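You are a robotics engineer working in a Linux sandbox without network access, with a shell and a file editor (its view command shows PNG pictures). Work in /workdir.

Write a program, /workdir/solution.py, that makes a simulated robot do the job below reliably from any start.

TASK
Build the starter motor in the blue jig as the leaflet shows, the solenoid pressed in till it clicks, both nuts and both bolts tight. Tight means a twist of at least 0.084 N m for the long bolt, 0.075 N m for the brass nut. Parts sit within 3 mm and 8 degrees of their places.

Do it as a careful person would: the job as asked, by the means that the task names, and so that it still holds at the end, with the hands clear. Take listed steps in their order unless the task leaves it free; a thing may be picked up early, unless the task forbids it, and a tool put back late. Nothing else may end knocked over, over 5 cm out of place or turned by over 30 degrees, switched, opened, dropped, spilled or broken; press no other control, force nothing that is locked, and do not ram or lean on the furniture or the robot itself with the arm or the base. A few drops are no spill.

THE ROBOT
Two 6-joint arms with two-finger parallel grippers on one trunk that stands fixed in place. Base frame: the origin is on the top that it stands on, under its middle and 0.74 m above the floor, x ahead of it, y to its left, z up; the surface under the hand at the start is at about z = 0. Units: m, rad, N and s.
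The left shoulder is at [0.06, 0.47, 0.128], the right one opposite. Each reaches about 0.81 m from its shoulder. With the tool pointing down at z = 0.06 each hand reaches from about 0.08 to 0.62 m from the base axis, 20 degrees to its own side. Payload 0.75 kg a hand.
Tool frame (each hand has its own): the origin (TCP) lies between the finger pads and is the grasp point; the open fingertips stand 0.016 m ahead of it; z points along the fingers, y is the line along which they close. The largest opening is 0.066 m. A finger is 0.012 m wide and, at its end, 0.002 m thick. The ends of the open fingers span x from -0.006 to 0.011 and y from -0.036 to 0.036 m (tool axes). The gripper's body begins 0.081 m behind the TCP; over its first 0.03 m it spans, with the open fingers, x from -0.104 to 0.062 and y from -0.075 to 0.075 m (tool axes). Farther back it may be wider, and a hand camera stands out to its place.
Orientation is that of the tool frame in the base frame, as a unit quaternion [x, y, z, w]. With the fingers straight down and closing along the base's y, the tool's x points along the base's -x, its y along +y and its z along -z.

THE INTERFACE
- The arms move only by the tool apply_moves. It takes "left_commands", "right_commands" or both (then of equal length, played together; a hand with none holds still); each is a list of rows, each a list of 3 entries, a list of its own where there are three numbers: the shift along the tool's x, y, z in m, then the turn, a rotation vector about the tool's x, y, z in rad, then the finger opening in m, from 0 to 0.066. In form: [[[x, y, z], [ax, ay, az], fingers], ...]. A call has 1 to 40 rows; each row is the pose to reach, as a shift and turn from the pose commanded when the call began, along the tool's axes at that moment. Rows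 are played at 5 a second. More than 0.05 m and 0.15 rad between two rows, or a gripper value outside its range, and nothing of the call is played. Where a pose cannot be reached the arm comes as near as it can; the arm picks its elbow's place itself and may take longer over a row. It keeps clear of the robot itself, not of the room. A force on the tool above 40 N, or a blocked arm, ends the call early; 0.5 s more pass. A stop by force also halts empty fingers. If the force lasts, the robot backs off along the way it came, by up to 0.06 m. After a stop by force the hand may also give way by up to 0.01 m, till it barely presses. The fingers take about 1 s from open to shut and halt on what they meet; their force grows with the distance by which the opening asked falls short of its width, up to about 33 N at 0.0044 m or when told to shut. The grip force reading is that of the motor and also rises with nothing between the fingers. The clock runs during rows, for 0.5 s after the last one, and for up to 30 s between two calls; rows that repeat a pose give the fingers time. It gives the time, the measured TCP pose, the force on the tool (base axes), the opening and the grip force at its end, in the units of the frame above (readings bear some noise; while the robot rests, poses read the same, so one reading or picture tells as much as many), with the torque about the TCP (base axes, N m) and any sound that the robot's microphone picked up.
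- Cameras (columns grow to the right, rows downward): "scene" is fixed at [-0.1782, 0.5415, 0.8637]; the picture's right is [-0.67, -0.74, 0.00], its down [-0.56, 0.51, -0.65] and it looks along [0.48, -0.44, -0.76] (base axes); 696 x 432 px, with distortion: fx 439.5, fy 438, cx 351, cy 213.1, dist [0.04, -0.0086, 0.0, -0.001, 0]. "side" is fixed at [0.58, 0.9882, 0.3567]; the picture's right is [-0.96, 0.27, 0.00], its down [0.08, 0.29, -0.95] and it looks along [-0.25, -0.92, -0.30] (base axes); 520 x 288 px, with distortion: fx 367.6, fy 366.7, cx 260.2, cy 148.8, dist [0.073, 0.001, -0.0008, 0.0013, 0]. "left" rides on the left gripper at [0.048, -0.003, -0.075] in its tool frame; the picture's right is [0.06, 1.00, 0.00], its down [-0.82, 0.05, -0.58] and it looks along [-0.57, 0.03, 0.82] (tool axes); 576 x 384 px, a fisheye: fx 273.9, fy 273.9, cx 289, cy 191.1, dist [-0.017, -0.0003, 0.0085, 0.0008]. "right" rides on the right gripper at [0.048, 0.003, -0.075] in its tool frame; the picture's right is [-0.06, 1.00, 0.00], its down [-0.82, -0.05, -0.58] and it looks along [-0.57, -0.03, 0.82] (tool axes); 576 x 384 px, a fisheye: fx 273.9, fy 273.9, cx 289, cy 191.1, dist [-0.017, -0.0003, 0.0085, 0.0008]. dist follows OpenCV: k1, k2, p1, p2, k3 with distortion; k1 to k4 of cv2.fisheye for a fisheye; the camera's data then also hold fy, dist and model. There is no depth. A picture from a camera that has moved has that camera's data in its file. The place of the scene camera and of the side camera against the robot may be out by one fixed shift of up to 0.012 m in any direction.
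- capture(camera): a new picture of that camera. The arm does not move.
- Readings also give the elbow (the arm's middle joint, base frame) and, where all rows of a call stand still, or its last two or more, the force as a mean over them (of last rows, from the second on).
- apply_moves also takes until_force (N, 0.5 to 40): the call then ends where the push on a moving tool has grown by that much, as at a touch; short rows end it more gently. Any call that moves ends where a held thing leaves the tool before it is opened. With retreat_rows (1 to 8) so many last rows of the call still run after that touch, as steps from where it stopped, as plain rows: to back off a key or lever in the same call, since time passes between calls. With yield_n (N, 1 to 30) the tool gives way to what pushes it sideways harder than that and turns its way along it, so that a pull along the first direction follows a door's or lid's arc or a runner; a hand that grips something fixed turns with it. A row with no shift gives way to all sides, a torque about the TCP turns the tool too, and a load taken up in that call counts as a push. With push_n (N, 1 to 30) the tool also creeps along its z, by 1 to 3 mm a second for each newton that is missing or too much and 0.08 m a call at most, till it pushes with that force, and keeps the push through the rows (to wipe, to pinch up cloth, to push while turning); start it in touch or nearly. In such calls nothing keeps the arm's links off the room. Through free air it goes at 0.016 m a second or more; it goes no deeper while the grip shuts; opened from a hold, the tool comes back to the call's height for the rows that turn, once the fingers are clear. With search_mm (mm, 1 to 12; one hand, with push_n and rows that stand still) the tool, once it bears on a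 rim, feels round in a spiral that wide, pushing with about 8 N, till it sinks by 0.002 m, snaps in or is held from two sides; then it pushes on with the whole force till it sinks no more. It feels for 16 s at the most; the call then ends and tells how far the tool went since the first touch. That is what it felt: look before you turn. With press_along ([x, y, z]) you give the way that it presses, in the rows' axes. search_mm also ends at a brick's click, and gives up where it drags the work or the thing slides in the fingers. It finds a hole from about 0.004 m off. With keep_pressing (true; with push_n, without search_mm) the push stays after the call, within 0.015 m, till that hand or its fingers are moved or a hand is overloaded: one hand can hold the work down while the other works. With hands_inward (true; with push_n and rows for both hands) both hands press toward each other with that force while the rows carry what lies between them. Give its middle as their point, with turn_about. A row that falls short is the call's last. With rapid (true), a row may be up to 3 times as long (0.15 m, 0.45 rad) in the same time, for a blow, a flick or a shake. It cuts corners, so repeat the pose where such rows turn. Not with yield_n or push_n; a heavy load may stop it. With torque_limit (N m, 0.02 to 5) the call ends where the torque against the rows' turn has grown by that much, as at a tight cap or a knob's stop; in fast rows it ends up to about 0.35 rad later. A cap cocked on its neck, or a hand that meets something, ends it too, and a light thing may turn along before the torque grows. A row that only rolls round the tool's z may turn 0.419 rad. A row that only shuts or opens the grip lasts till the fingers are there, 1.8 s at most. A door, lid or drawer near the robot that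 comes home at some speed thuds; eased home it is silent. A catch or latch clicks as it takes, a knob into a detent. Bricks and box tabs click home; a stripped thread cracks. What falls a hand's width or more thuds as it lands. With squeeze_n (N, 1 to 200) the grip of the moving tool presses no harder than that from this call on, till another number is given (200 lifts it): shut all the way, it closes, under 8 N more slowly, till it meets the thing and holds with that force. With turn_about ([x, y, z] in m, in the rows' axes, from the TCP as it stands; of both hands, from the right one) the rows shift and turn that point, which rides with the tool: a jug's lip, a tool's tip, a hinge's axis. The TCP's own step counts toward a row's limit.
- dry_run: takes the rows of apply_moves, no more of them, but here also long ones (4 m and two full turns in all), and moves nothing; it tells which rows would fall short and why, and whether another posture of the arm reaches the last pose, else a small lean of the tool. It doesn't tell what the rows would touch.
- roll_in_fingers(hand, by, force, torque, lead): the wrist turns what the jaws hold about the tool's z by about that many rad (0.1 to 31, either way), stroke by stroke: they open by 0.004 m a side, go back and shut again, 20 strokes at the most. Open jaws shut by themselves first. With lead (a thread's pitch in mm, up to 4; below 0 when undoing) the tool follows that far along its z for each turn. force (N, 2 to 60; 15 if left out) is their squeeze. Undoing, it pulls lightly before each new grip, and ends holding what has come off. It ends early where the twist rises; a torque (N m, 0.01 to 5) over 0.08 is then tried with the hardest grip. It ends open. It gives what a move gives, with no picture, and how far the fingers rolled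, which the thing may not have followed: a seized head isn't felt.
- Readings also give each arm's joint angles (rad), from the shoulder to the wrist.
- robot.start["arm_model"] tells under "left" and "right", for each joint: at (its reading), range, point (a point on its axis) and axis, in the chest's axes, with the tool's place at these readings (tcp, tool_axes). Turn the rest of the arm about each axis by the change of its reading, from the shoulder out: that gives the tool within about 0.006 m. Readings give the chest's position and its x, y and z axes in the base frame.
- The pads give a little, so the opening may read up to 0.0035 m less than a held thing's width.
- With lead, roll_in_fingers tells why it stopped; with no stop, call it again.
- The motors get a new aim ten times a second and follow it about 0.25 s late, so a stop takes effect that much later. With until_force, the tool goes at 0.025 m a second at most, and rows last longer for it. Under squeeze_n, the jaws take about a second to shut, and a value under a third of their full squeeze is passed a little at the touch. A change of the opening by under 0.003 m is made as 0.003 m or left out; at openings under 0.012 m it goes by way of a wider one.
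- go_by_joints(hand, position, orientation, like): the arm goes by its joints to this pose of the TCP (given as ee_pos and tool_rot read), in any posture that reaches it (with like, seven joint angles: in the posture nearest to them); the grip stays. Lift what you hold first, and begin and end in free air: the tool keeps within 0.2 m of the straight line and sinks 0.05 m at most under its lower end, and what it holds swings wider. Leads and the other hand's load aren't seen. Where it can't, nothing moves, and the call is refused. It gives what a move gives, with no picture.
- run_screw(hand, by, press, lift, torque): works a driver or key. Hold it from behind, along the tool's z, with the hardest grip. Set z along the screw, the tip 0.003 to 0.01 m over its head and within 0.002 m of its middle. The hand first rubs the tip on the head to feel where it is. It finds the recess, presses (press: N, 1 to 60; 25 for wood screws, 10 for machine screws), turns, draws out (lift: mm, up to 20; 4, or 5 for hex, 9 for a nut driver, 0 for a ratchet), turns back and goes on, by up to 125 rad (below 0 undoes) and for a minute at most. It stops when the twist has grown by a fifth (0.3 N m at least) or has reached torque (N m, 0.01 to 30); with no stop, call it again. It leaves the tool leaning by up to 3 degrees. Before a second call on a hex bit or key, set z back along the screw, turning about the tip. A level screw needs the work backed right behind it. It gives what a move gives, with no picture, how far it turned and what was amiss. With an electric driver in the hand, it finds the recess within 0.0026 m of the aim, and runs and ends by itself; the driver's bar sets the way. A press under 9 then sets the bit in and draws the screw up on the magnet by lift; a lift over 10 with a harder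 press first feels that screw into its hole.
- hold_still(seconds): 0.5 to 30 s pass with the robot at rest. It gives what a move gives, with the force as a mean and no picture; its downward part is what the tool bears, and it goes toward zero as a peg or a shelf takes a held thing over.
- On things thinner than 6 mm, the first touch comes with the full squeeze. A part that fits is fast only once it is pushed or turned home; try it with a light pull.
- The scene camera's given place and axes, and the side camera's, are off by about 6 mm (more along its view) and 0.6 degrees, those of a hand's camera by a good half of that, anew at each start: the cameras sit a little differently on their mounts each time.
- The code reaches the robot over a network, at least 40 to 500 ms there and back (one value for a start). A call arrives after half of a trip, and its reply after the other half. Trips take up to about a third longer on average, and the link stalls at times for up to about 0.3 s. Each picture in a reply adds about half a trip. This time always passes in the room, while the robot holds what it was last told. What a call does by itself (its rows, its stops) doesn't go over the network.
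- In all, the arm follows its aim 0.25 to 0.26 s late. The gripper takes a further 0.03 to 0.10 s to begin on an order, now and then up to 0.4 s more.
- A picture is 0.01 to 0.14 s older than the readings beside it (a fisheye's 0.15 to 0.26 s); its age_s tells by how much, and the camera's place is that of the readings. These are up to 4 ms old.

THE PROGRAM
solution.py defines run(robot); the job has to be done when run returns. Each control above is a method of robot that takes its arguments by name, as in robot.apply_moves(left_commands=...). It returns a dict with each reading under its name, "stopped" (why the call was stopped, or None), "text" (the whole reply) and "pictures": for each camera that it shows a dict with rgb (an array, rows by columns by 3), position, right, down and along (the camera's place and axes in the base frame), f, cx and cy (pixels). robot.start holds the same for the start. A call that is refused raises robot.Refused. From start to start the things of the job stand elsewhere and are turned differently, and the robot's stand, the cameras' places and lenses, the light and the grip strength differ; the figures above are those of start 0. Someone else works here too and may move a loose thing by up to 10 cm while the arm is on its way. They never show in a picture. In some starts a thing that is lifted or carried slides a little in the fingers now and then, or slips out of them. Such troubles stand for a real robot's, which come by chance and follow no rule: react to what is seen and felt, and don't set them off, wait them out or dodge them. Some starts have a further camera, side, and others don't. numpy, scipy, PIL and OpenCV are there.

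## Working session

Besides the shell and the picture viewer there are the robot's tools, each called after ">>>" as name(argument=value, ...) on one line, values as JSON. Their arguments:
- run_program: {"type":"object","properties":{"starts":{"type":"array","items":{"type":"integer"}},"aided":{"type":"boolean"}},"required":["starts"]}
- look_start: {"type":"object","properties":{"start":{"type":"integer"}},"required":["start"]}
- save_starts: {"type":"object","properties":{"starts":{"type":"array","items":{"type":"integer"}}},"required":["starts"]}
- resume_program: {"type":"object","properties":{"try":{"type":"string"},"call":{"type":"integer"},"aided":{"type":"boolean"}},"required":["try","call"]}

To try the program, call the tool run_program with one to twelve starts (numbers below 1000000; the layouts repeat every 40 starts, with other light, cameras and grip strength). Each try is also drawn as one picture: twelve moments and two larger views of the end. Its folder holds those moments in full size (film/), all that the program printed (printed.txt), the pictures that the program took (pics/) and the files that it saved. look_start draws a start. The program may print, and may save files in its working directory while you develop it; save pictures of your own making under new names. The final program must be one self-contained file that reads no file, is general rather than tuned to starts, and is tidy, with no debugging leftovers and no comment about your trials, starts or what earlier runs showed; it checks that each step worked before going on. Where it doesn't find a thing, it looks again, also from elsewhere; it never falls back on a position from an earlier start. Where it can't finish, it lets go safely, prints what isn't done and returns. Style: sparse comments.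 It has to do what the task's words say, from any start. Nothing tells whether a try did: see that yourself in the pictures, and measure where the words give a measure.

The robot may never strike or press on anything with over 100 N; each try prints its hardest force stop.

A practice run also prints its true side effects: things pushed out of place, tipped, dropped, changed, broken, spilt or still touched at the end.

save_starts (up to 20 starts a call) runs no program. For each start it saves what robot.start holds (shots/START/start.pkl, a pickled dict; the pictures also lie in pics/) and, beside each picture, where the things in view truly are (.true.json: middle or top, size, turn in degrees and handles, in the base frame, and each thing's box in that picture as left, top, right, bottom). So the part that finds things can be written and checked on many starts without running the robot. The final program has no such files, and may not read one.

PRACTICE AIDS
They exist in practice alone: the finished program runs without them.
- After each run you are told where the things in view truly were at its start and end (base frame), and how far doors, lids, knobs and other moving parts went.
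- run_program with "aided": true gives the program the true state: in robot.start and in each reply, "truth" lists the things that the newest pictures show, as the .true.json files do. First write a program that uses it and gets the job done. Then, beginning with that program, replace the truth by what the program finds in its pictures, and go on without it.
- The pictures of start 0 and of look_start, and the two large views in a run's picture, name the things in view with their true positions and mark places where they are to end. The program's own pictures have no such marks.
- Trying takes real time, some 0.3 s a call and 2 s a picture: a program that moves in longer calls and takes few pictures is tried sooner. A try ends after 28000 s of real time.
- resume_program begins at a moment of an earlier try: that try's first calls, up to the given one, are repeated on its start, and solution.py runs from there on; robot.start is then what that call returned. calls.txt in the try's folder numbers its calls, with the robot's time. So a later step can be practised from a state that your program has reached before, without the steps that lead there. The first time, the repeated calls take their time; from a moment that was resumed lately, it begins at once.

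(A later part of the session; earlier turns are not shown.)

```bash
cd /workdir; cat src/i_skills.py
```

```text
# ---------------------------------------------------------------- handling parts

class Fitter:
    def __init__(self, room):
        self.room = room

    def study(self, views, subjects=None, socket=None):
        """Fits the hands, the motor's play on the jig, the subjects' guesses and the part that is to be entered."""
        room, subjects, jig = self.room, subjects or {}, self.room.named('jig')[0]
        built = [t for t in room.things if t.seated and t not in subjects]
        motor = Guess(np.eye(4), (0.0005, 0.0005, 0.0001), (0.001, 0.001, 0.005), jig.middle)
        own = {t: Guess(t.T, (0.0004, 0.0004, 0.0002), (0.004, 0.004, 0.05)) for t in built if t is socket and t.name != 'nose'}
        chains = {t: [motor, own.get(t, t.T)] for t in built if not t.covered} | subjects
        sights = sights_of(room, views, [jig, *chains], chains)
        for view in views:
            hunt([s for s in sights if s.view is view and s.thing not in subjects], view.tool)
        guesses = [*own.values(), *(chain[-1] for chain in subjects.values())]
        for guess in [*own.values(), *(link for chain in subjects.values() for link in chain * len(chain))]:
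            hunt(sights, guess)
        fit(sights, [motor, *guesses, *(view.tool for view in views)], (2.5, 2, 1.5, 1, 0.7))
        for t in built:
            t.T = motor.T @ (own[t].T if t in own else t.T)
        log('  study', *[f'{v.arm.name[0]}{tw(v.tool.prior @ inv(v.tool.prior) @ twist(v.tool.moved()))[:3]} {agreement([s for s in sights if s.thing not in subjects], None, v):.2f}' for v in views], 'motor', (apply(motor.T, jig.middle) - jig.middle)[:2] / MM, *[tw(twist(g.moved()))[[0, 1, 5]] for g in own.values()])
        for view in views:
            if view.q is view.arm.q:
                view.arm.correct(view.tool.T)
        return sights

    def watch(self, arm, target, postures, way, anew=False):
        """Brings the other hand's camera to where it sees the target, looking along this way or against it."""
        room, watcher = self.room, self.room.other(arm)
        q, frames = viewpoints(watcher, target, [0.15, 0.18, 0.21, 0.26], [15, 30, 45, 60], 0.15)
        balls = np.concatenate([room.balls(arm, posture) for posture in postures])
        score = (3 if anew else 1.5) * np.abs(frames[:, :3, 2] @ unit(way * [1, 1, 0])) - np.abs(frames[:, 2, 2] + 0.5)
        score += np.minimum(slack(q) / 0.2, 1) - 8 * np.linalg.norm(frames[:, :3, 3] - target, axis=1)
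        score += 0.4 * (not anew) * (np.abs(q - watcher.q).max(1) < 0.25) - 0.1 * np.abs(q - watcher.q).max(1)
        for aside in (-0.004, 0, 0.004):
            eyes, hidden = frames[:, :3, 3], np.zeros(len(q), bool)
            spots = target + aside * unit(np.cross(frames[:, :3, 2], EZ)) + 0.008 * unit(eyes - target)
            for thing in room.things:
                if thing.seated and not thing.covered:
                    hidden |= thing.shape.hides(apply(inv(thing.T), spots), apply(inv(thing.T), eyes))
            score -= (1 if aside else 3) * hidden
        if watcher.opening < OPEN:
            watcher.set_fingers(OPEN)
        if not room.visit(watcher, q[np.argsort(-score)], balls):
            room.make_way(arm, postures)

    def locate(self, arm, thing, doubt):
        """Fits a loose thing in the hand's camera; tells how far it is from where it was thought to be."""
        view, twirl = View(arm), 0.3 if thing.name in THREADS else 0.04 + 15 * doubt
        guess = Guess(thing.T, (doubt, doubt, 0.001), (0.02, 0.02, twirl), thing.shape.middle)
        sights = sights_of(self.room, [view], [thing], {thing: [guess]})
        hunt(sights, guess)
        fit(sights, [guess, view.tool], (3, 2, 1.5, 1, 0.7))
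        log('locate', thing.name, (apply(guess.T, thing.shape.middle) - thing.middle) / MM, tw(guess.T @ inv(thing.T))[3:], 'tool', tw(inv(arm.tool) @ view.tool.T), agreement(sights))
        if agreement(sights) < 0.33:
            thing.lost = True
            raise Trouble(f"the {thing.name} isn't where it was")
        spun = guess.moved()[5] * (thing.name in THREADS)
        thing.T = guess.T @ rz(wrap(spun, np.pi / 3) - spun)
        arm.correct(view.tool.T)
        return untwist(inv(guess.prior) @ thing.T)

    def take(self, arm, thing, grasp, width, height, spare):
        room, grasp = self.room, inv(thing.T) @ shift(z=height) @ thing.T @ grasp
        arm.forget()
        before = arm.solve(thing.T @ grasp @ shift(z=-BACK))
        room.make_way(arm, [before, arm.solve(thing.T @ grasp)])
        arm.set_fingers(width + spare)
        room.travel(arm, before)
        turned = norm(self.locate(arm, thing, 0.005)[3:]) > 0.2
        if turned and not has_room(room, arm, thing.T @ grasp, width, [(0, spare, 0)]):
            raise Trouble(f'the {thing.name} is turned otherwise than it seemed')
        arm.go(thing.T @ grasp @ shift(z=-0.028), 0.08, 0.0015)
        self.locate(arm, thing, 0.0015)
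        rise = shift(z=room.lift(thing))
        if slack(arm.solve(np.array([np.eye(4), rise]) @ thing.T @ grasp)).min() < -0.04:
            raise Trouble(f"the {thing.name} can't be reached that way")
        for height in (0, 0.0015, 0.003):
            goal = shift(z=height) @ thing.T @ grasp
            arm.go(goal, 0.04, 0.001)
            miss = (inv(goal) @ arm.tool)[:3, 3]
            log('at grasp', tw(inv(thing.T @ grasp) @ arm.tool), arm.force)
            if norm(miss) > 0.004 or miss[2] < -0.003:
                break
            for opening in (width + 0.003, width - 0.001):
                if 0.012 < opening < arm.opening - 0.003:
                    arm.set_fingers(opening)
            arm.set_fingers(0)
            log('gap', arm.gap / MM, width / MM, arm.squeeze, tw(inv(thing.T @ grasp) @ arm.tool))
            if arm.gap < width + 0.004:
                break
            arm.set_fingers(width + spare)
        if arm.opening or abs(arm.gap - width) > 0.004 or arm.gap < 0.0008:
            arm.set_fingers(width + spare)
            self.back_off(arm)
            thing.examined = False
            raise Trouble(f'the fingers missed the {thing.name}')
        grasp = grasp @ twist(untwist(inv(thing.T @ grasp) @ arm.tool) * [1, 0, 1, 0, 1, 0])
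        if thing.name in THREADS and arm.gap < THREADS[thing.name].flats + 0.0006:
            grasp = rz(-wrap(heading(grasp[:3, 1]) - np.pi / 2, np.pi / 3)) @ grasp
        arm.hold(thing, inv(grasp), width, PARTS[thing.name].weight)
        arm.go(rise @ arm.tool, 0.06)
        self.look_held(arm)

    def fit_grip(self, arm, view, grip, place, angle):
        """Fits the held part in one view, within these spreads; gives its agreement there and the grip."""
        guess = Guess(grip, place, angle, apply(inv(grip), (PAD, 0, 0.01)))
        sights = sights_of(self.room, [view], [arm.held], {arm.held: [view.tool if view.arm is arm else arm.tool, guess]})
        for _ in range(1 + (np.max(place) > 0.003)):
            hunt(sights, guess)
        fit(sights, [guess], (2.5, 2, 1.5, 1, 0.7))
        return agreement(sights), guess.T

    def follow_slide(self, own, *others):
        """Takes up a new grip where the views plainly show that the part has slid; gives the best fit near the grip."""
        arm, swing = own.arm, 0.015 + 0.012 * own.arm.load
        near, grip = self.fit_grip(arm, own, arm.grip, (0.0015, 0.0006, 0.0015), (0.01, swing, 0.03))
        far, slid = self.fit_grip(arm, own, arm.grip, (0.006, 0.0006, 0.006), (0.01, min(4 * swing, 0.25), 0.12))
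        gain = far - near
        for view in others * (gain > 0.06):
            gain += self.fit_grip(arm, view, slid, 0.002, 0.015)[0] - self.fit_grip(arm, view, grip, 0.002, 0.015)[0]
        log('held', arm.held.name, tw(inv(arm.grip) @ grip), near, far, gain, tw(inv(arm.grip) @ slid) if far > near + 0.03 else '')
        if gain > (0.2 if arm.held.shape.rough else 0.12):
            arm.grip = grip = slid
        return grip

    def look_held(self, arm):
        arm.grip = self.follow_slide(View(arm))

    def look_across(self, arm):
        """A view of the held part's foot from the other hand, at right angles to its last one."""
        watcher = self.room.other(arm)
        self.watch(arm, arm.foot, [arm.q], np.cross((watcher.tool @ watcher.mount)[:3, 2], EZ), True)
        return View(watcher)

    def look_over(self, arm, seat, around=False):
        """Fits the held part against the work, from two sides or, if asked or if those don't do, from three."""
        views, thing = [View(arm), View(self.room.other(arm))], arm.held
        self.follow_slide(*views)
        while True:
            if around:
                views.append(self.look_across(arm))
            grip = Guess(arm.grip, 0.001, 0.03, apply(inv(arm.grip), (PAD, 0, 0.01)))
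            sights = self.study(views, {thing: [views[0].tool, grip]}, seat.socket)
            log('over', thing.name, tw(inv(arm.grip) @ grip.T), *[agreement(sights, thing, v) for v in views], dev_true(self.room, thing, arm.tool @ grip.T))
            if thing.shape.rough:
                # The depth of a small part is poorly seen from its own hand.
                was, now = (apply(T, thing.shape.middle) for T in (arm.grip, grip.T))
                ray = unit(now - arm.mount[:3, 3])
                step = (now - was) @ ray
                grip.T = pose(ray * (np.clip(step / 2, -0.0008, 0.0008) - step)) @ grip.T
            arm.grip = grip.T
            if around or np.linalg.eigvalsh(views[0].tool.spread[:3, :3])[-1] < 0.0015 ** 2:
                return
            around = True

    def look_through(self, arm, seat, around):
        """Fits a bolt that hangs through the cover: the head by its edges, the foot by the thread's shine."""
        views, bolt, middle = [View(arm), View(self.room.other(arm))], arm.held, shape_of('head').middle
        if around:
            views.append(self.look_across(arm))
        grip = Guess(np.eye(4), (0.0003, 0.0003, 0.001), 0.008, middle)
        grip.T = grip.prior = shift(y=-apply(arm.grip, middle)[1]) @ arm.grip
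        bolt.shape = shape_of('head')
        sights = self.study(views, {bolt: [views[0].tool, grip]}, seat.socket)
        slid = Guess(grip.T, (0.004, 0.0003, 0.004), 0.003, middle)
        afresh = sights_of(self.room, views, [bolt], {bolt: [views[0].tool, slid]})
        hunt(afresh, slid)
        fit(afresh, [slid], (2, 1.5, 1, 0.7))
        log('  head', agreement(sights, bolt), agreement(afresh), tw(inv(grip.T) @ slid.T)[:3])
        bolt.shape, arm.grip = shape_of('bolt'), slid.T if agreement(afresh) > agreement(sights, bolt) + 0.08 else grip.T
        for _ in range(2):
            ear = apply(inv(arm.part), seat.ear)[:2]
            log('  ear', ear / MM)
            arm.grip = arm.grip @ shift(*ear * (1 - 0.0017 / max(norm(ear), 0.0017)))
            rows = np.array([thread_offset(view, arm.part, seat.on.T[:3, 3]) for view in views[1:]])
            x, y = np.linalg.solve(rows[:, :2].T @ rows[:, :2] + 0.03 * np.eye(2), rows[:, 2] @ rows[:, :2])
            arm.grip = arm.grip @ pose(middle) @ turn(np.array([y, -x, 0]) / 0.12) @ pose(-middle)
        log('over', bolt.name, tw(inv(grip.prior) @ arm.grip), *[agreement(sights, bolt, v) for v in views], dev_true(self.room, bolt, arm.part), 'head', apply(arm.grip, middle) / MM)

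    def lower(self, arm, path, height):
        """Lowers the held part along a path in light steps, pressing at its end; tells how far above the height it stays."""
        floor, stride = path(height)[2, 3], 0.009
        while True:
            left = arm.foot[2] - floor
            goal = max(0, left - left / np.ceil(max(left, 0.001) / stride))
            arm.go(path(height + goal) @ inv(arm.grip), 0.04, free=False)
            log('  lower', goal / MM, (arm.part - path(height + goal))[:3, 3] / MM, arm.force, arm.gap / MM)
            caught, stride = arm.foot[2] - floor > goal + 0.0035, 0.012
            if caught or goal < 1e-4:
                break
        if height == 0 and goal < 1e-4:
            arm.go(path(-0.005) @ inv(arm.grip), 0.04, free=False)
            log('  pressed', (arm.part - path(0))[:3, 3] / MM, arm.force, arm.gap / MM)
        return arm.foot[2] - floor

    def line_up(self, arm, seat, height, around=False):
        through = seat.name == 'bolt' and height < 0.08
        for _ in range(3):
            (self.look_through if through else self.look_over)(arm, seat, around or seat.name == 'bolt')
            miss, around = untwist(inv(seat.at(height)) @ arm.part), False
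            log('  gate', miss[:3] / MM, miss[3:] / DEG)
            arm.hover(seat.at(height))
            if max(norm(miss[:2]) / 0.0025, norm(miss[3:5]) / 0.03) < (0.6 if through and height < 0.02 else 1):
                break

    def feed(self, arm, seat, height, slop):
        """Lowers the part to this height; where it catches, lifts it a little and tries the likeliest other spot."""
        def path(z):
            return pose(aside[:3]) @ seat.at(z) @ turn(aside[3:])

        rng, aside, probing = self.room.rng, np.zeros(6), seat.name == 'bolt' and not height
        spots = rng.normal(0, 0.0008, (300, 2))
        near = np.exp(-np.linalg.norm(spots[:, None] - spots, axis=-1) ** 2 / 0.0006 ** 2)
        chance, caught = np.ones(len(spots)), np.inf
        for attempt in range(12):
            above = self.lower(arm, path, height - 0.0007 * probing)
            if probing:
                self.look_through(arm, seat, False)
                above = arm.foot[2] - seat.at(0)[2, 3]
                log('  gauge', above / MM)
            if above < slop:
                return
            seat.catches += 1
            if probing and attempt == 5:
                return
            if above < caught - 0.003:
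                chance[:], caught = 1, above
            log('  caught', above / MM, aside[:2] / MM)
            chance *= 1 - 0.7 * np.exp(-np.linalg.norm(spots - aside[:2], axis=1) ** 2 / 0.0007 ** 2)
            clear = height + above + 0.004
            arm.go(path(clear + 0.001) @ inv(arm.grip), 0.03, free=False)
            if attempt % 3 == 0 or seat.name == 'bolt':
                self.line_up(arm, seat, clear, around=attempt > 0)
            if attempt:
                aside = np.r_[spots[(near @ chance).argmax()], 0, rng.normal(0, 0.005, 3) * (not probing)]
                arm.hover(path(clear))
        raise Trouble(f"the {arm.held.name} doesn't go in")

    def insert(self, arm, seat, height, spare):
        postures = [arm.solve(seat.at(z) @ inv(arm.grip)) for z in (height, seat.gates[0])]
        across, watched, planned = arm.frames(postures[0])[-1][:3, 1], seat.gates[0], arm.grip
        watcher, spot = self.room.other(arm), seat.at(watched - 0.004)[:3, 3]
        self.watch(arm, spot, [arm.q, *postures], across)
        post = watcher.q
        self.room.travel(arm, arm.solve(seat.at(watched + HOVER) @ inv(arm.grip)))
        if np.abs(watcher.q - post).max() > 0.1:
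            self.watch(arm, spot, [arm.q, *postures], across)
        self.line_up(arm, seat, watched + HOVER / 2)
        for gate, below in zip(seat.gates, [*seat.gates[1:], height]):
            arm.hover(seat.at(gate), 0.002)
            if gate < watched - 0.05:
                self.watch(arm, seat.at(gate - 0.004)[:3, 3], postures, across)
            self.line_up(arm, seat, gate)
            slid = norm(untwist(arm.grip @ inv(planned)) * [1, 1, 1, 0.04, 0.04, 0.04]) > 0.005
            if slid and not has_room(self.room, arm, seat.at(0) @ inv(arm.grip), arm.width, [(height, spare, 0)]):
                raise Trouble(f'the {seat.name} has slid too far in the fingers')
            self.feed(arm, seat, below, 0.0035 if below > height else seat.slop)
        log('down', tw(inv(seat.at(0)) @ arm.part))
        self.let_go(arm, spare)

    def withdraw(self, arm):
        """Lifts the held part out of whatever it is in."""
        arm.held.T = arm.part
        if (rise := self.room.lift(arm.held)) > LIFT or self.room.clearance(arm, arm.q, arm.gap)[0] < 0.015:
            with contextlib.suppress(Trouble):
                arm.go(shift(z=rise) @ arm.tool, 0.05)

    def set_down(self, arm, plan):
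        room, thing = self.room, arm.held
        for _ in range(3):
            goal, (height, spare) = plan.goal_on_bench(arm)
            above = arm.solve(shift(z=LIFT) @ goal @ inv(arm.grip))
            room.make_way(arm, [above, arm.solve(goal @ inv(arm.grip))])
            room.travel(arm, above)
            self.look_held(arm)
            if np.isfinite(reachable(arm, goal @ inv(arm.grip), 0.01)):
                break
        arm.go(shift(z=0.012) @ goal @ inv(arm.grip), 0.05, 0.002)
        self.lower(arm, lambda z: shift(z=z) @ goal, height)
        self.let_go(arm, spare)
        thing.T = shift(*(thing.T - goal)[:2, 3]) @ goal
        thing.examined = False
        self.locate(arm, thing, 0.003)

    def let_go(self, arm, spare):
        arm.load = 0.0
        arm.go(arm.tool, 0.03, free=False)
        arm.release()
        arm.set_fingers(arm.width + spare)
        self.back_off(arm)

    def back_off(self, arm):
        """Takes the open fingers away, straight back if the arm reaches there."""
        for up, back in ((0, BACK), (0.025, 0.035), (0.05, 0.01), (0, 0.025), (0.025, 0)):
            with contextlib.suppress(Trouble):
                return arm.go(shift(z=up) @ arm.tool @ shift(z=-back), 0.08)

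    def inspect(self, thing, seat):
        """Tells whether a part sits in its seat; where it seems not to, both cameras look again from elsewhere."""
        return self.judge(thing, seat) or self.look_into(thing, seat)

    def judge(self, thing, seat):
        """Fits the part in its seat, and proud of it or askew; tells whether it sits in its seat."""
        views, fits = [View(arm) for arm in self.room.arms], []
        guess = Guess(seat.at(0), (0.001, 0.001, 0.0012), (0.015, 0.015, 0.04), thing.shape.middle)
        sights = self.study(views, {thing: [guess]})
        seen, thing.T = agreement(sights, thing), guess.T
        for height, lean in [(0.003, 0.05)] + [(0.006, 0.15), (0.015, 0.15), (0.03, 0.15)] * (seen < 0.45):
            higher = Thing(thing.name, seat.at(height))
            thing.lost, sights = True, settle(self.room, views, higher, 0.003, 0.2, lean)
            fits.append((credit(sights), higher.T))
        better, T = max(fits, key=lambda entry: entry[0])
        if better > max(seen + 0.12, 0.4):
            seen, thing.T = better, T
        miss = untwist(inv(seat.at(0)) @ thing.T)
        log('inspect', thing.name, tw(twist(miss)), seen, better)
        askew = norm(miss[3:5]) > 0.09 or PARTS[thing.name].keyed and abs(miss[5]) > 0.1
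        aside = min(norm(apply(twist(miss), z * EZ)[:2]) for z in (0, thing.shape.high[2]))
        thing.lost, thing.examined = seen < 0.27, True
        level = -0.004 < miss[2] < (0.002 if thing.name == 'bolt' else 0.003)
        centred = aside < (0.0015 if thing.shape.rough and seen < 0.45 else 0.003) - min(miss[2], 0)
        thing.seated = level and centred and not askew and not thing.lost
        if thing.seated:
            thing.T = seat.at(0) @ twist(np.r_[np.clip(miss[:3] / 2, -0.001, 0.001), 0, 0, miss[5]])
        return thing.seated

    def look_into(self, thing, seat):
        """Looks from two sides whether a part is in its seat."""
        target = seat.at(0.01)[:3, 3] + thing.shape.middle[2] * EZ
        for arm in self.room.arms:
            view_of(self.room, arm, target, (0.2, 0.25), (45, 60), unit((0, -arm.side, -1.2)))
        last = thing.T
        if not self.judge(thing, seat) and thing.lost:
            thing.T = last
        return thing.seated

    @contextlib.contextmanager
    def touching(self, arm, spot, turns, costs):
        """Rests the shut fingertips on the spot, in the best of these orientations, and takes them away afterwards."""
        ends = apply(turns, [(PAD - PAD_HALF, 0, TIP), (PAD + PAD_HALF, 0, TIP)])
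        share = 0.5 + 0.5 * np.tanh((ends[:, 0, 2:] - ends[:, 1, 2:]) / 0.001)
        tools = turns.copy()
        tools[:, :3, 3] = spot - ends[:, 0] - share * (ends[:, 1] - ends[:, 0])
        arm.forget()
        score = rate(self.room, arm, tools, np.zeros(len(tools)), 0.02, [(0.004, 0, 0)])[0] - costs
        if not np.isfinite(score.max()):
            raise Trouble(f"the {arm.name} hand can't get to where it has to press")
        tool = tools[score.argmax()]
        self.room.make_way(arm, arm.solve(np.array([tool, tool @ shift(z=-BACK)])))
        arm.set_fingers(0.03)
        self.room.travel(arm, arm.solve(tool @ shift(z=-BACK)))
        self.study([View(arm)])
        arm.go(tool @ shift(z=-0.04), 0.06, 0.0015)
        self.study([View(arm)])
        arm.set_fingers(0)
        try:
            arm.go(shift(z=0.003) @ tool, 0.04, 0.0012)
            log('poise', score.max(), tw(inv(tool) @ arm.tool))
            if norm((arm.tool - tool)[:2, 3]) > 0.003:
                raise Trouble(f'the {arm.name} fingers met something on their way')
            arm.go(shift(z=-0.003) @ tool, 0.03, free=False)
            yield arm.q
        finally:
            arm.press(arm.q, 0)
            arm.go(shift(z=0.015) @ tool @ shift(z=-0.04), 0.06, 0.006)

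    def click_in(self, solenoid, nose):
        """One hand holds the nose down by its flange, so that it can't tip while the other presses."""
        (left, right), level = self.room.arms, pose(axes=nose.T[:3, :3])
        slants = [(a, t, r) for a in range(-30, 31, 15) for t in (35, 45, 55) for r in (90, 270)]
        turns = np.array([level @ rz(a * DEG) @ ry(-t * DEG) @ rz(r * DEG) @ DOWN for a, t, r in slants])
        with self.touching(left, apply(nose.T, (-0.0425, 0, 0.0192)), turns, 0) as holding:
            left.press(holding, 12)
            log('  hold', left.force, tw(inv(left.frames(holding)[-1]) @ left.tool))
            slants = [(a, t, r) for t in (0, 10, 20, 30) for a in range(0, 360 if t else 1, 30) for r in range(0, 360, 90)]
            turns = np.array([level @ turn(t * DEG * np.r_[polar(1, a), 0]) @ rz(r * DEG) @ DOWN for a, t, r in slants])
            with self.touching(right, apply(solenoid.T, (-0.003, 0, 0.0758)), turns, np.array(slants)[:, 1] / 50) as pushing:
                for force in (14, 20, 24, 28, 32, 36):
                    if not self.room.latched:
                        right.press(pushing, force)
                        log('  push', force, right.force, (right.tool - right.frames(pushing)[-1]) @ (0, 0, TIP, 1) / MM)
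```

```bash
cd /workdir; cat dev/lg.sh; grep -n "TROUBLE\|CHECKPOINT" runs/064_start215/log.txt | cut -c1-170; grep -n "TROUBLE\|CHECKPOINT" runs/064_start220/log.txt | cut -c1-170
```

```text
#!/bin/bash
# lg.sh RUN_START from to [grep]
awk -v a=$2 -v b=$3 '{c=substr($1,2)+0; if($1~/^\[/) on=(c>=a&&c<=b); if(on) print}' /workdir/runs/$1/log.txt | grep -v 'None stops so far: [0-9]*, the hardest at [0-9]* N$' | grep -E "${4:-.}" | sed -E 's/\[ +/[/g; s/ +/ /g; s/np.float64//g' | cut -c1-${W:-190}
37:[89 133s] CHECKPOINT place nose rss 351 89 real 221 wait 86 cpu 36
65:[133 217s] CHECKPOINT place pinion rss 351 133 real 267 wait 125 cpu 39
103:[186 287s] CHECKPOINT place ring rss 351 186 real 326 wait 163 cpu 51
133:[227 330s] CHECKPOINT place carrier rss 351 227 real 362 wait 195 cpu 55
168:[278 391s] CHECKPOINT place planet rss 351 278 real 416 wait 235 cpu 66
191:[313 440s] CHECKPOINT place planet rss 351 313 real 453 wait 262 cpu 71
215:[353 482s] CHECKPOINT place planet rss 351 353 real 489 wait 291 cpu 75
257:[414 561s] CHECKPOINT place bearing rss 351 414 real 557 wait 342 cpu 87
285:[455 606s] CHECKPOINT place armature rss 351 455 real 598 wait 377 cpu 93
310:[495 652s] CHECKPOINT place barrel rss 351 495 real 638 wait 410 cpu 98
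352:[553 719s] CHECKPOINT place plunger rss 351 553 real 713 wait 479 cpu 103
376:[583 758s] CHECKPOINT place solenoid rss 351 583 real 746 wait 504 cpu 108
427:[653 835s] CHECKPOINT click solenoid rss 351 653 real 848 wait 593 cpu 114
439:[686 885s] CHECKPOINT place brushes rss 351 686 real 972 wait 715 cpu 116
474:[741 950s] CHECKPOINT place nut rss 351 741 real 1028 wait 766 cpu 121
502:[778 995s] CHECKPOINT tighten nut rss 351 778 real 1071 wait 803 cpu 126
566:[847 1126s] CHECKPOINT place nut rss 351 847 real 1252 wait 979 cpu 130
626:[928 1210s] CHECKPOINT tighten nut rss 351 928 real 1410 wait 1126 cpu 140
692:[997 1351s] CHECKPOINT place cover rss 351 997 real 1643 wait 1354 cpu 144
726:[1042 1406s] CHECKPOINT place bolt rss 351 1042 real 1697 wait 1397 cpu 150
1129:[1378 1758s] CHECKPOINT place bolt rss 351 1378 real 2518 wait 2161 cpu 194
1214:[1464 1887s] CHECKPOINT snug bolt rss 351 1464 real 2838 wait 2462 cpu 211
1265:[1520 1987s] CHECKPOINT tighten bolt rss 351 1520 real 2987 wait 2607 cpu 214
1318:[1582 2068s] TROUBLE the fingers came off the bolt
1383:[1659 2179s] TROUBLE the fingers came off the bolt
1409:[1689 2224s] TROUBLE the fingers came off the bolt
1425:[1704 2243s] TROUBLE the right arm can't reach along that line
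1442:[1721 2262s] TROUBLE the right arm can't reach along that line
1458:[1736 2285s] TROUBLE the right arm can't reach along that line
1483:[1759 2314s] TROUBLE the right arm can't reach along that line
1502:[1775 2340s] TROUBLE the right arm can't reach along that line
1523:[1794 2363s] TROUBLE the right arm can't reach along that line
1539:[1808 2380s] TROUBLE the right arm can't reach along that line
1554:[1821 2398s] TROUBLE the right arm can't reach along that line
1574:[1841 2421s] TROUBLE the fingers came off the bolt
1608:[1874 2491s] CHECKPOINT tighten bolt rss 351 1874 real 3699 wait 3286 cpu 245
1632:[1897 2526s] CHECKPOINT end 1897 real 3741 wait 3326 cpu 248
37:[90 138s] CHECKPOINT place nose rss 357 90 real 230 wait 85 cpu 40
63:[128 218s] CHECKPOINT place pinion rss 357 128 real 271 wait 121 cpu 43
91:[170 288s] CHECKPOINT place ring rss 357 170 real 335 wait 155 cpu 57
119:[208 336s] CHECKPOINT place carrier rss 357 208 real 372 wait 186 cpu 60
155:[265 409s] CHECKPOINT place planet rss 357 265 real 426 wait 228 cpu 71
178:[302 483s] CHECKPOINT place planet rss 357 302 real 513 wait 266 cpu 111
181:[305 501s] TROUBLE the planet isn't where it was
184:[384 630s] TROUBLE no grasp was found for the planet
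187:[515 817s] TROUBLE no grasp was found for the planet
190:[646 1005s] TROUBLE no grasp was found for the planet
193:[777 1188s] TROUBLE no grasp was found for the planet
200:[925 1391s] TROUBLE the fingers missed the planet
206:[941 1414s] TROUBLE the fingers missed the planet
212:[954 1434s] TROUBLE the fingers missed the planet
218:[966 1453s] TROUBLE the fingers missed the planet
224:[984 1481s] TROUBLE the fingers missed the planet
230:[997 1501s] TROUBLE the fingers missed the planet
236:[1012 1542s] TROUBLE the fingers missed the planet
239:[1012 1542s] CHECKPOINT place planet rss 365 1012 real 1362 wait 871 cpu 316
245:[1025 1564s] TROUBLE the fingers missed the planet
251:[1037 1585s] TROUBLE the fingers missed the planet
257:[1050 1604s] TROUBLE the fingers missed the planet
263:[1062 1624s] TROUBLE the fingers missed the planet
269:[1076 1644s] TROUBLE the fingers missed the planet
275:[1092 1664s] TROUBLE the fingers missed the planet
281:[1103 1711s] TROUBLE the fingers missed the planet
287:[1117 1758s] TROUBLE the fingers missed the planet
293:[1133 1809s] TROUBLE the fingers missed the planet
299:[1146 1855s] TROUBLE the fingers missed the planet
305:[1158 1904s] TROUBLE the fingers missed the planet
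311:[1171 1950s] TROUBLE the fingers missed the planet
314:[1171 1950s] CHECKPOINT place bearing rss 365 1171 real 1819 wait 1028 cpu 571
338:[1209 1996s] CHECKPOINT place armature rss 365 1209 real 1855 wait 1059 cpu 576
367:[1252 2043s] CHECKPOINT place barrel rss 365 1252 real 1900 wait 1092 cpu 583
409:[1310 2113s] CHECKPOINT place plunger rss 365 1310 real 1964 wait 1149 cpu 589
434:[1343 2154s] CHECKPOINT place solenoid rss 365 1343 real 2002 wait 1180 cpu 594
471:[1390 2224s] CHECKPOINT click solenoid rss 365 1390 real 2091 wait 1244 cpu 616
483:[1425 2278s] CHECKPOINT place brushes rss 365 1425 real 2239 wait 1390 cpu 618
515:[1474 2336s] CHECKPOINT place nut rss 365 1474 real 2299 wait 1443 cpu 623
539:[1505 2379s] CHECKPOINT tighten nut rss 365 1505 real 2342 wait 1477 cpu 630
598:[1569 2504s] CHECKPOINT place nut rss 365 1569 real 2538 wait 1666 cpu 634
601:[1573 2512s] TROUBLE the nut is turned otherwise than it seemed
625:[1606 2555s] CHECKPOINT tighten nut rss 365 1606 real 2594 wait 1714 cpu 642
698:[1683 2721s] CHECKPOINT place cover rss 365 1683 real 2885 wait 2001 cpu 646
709:[1706 2814s] TROUBLE no free way for the right arm
```

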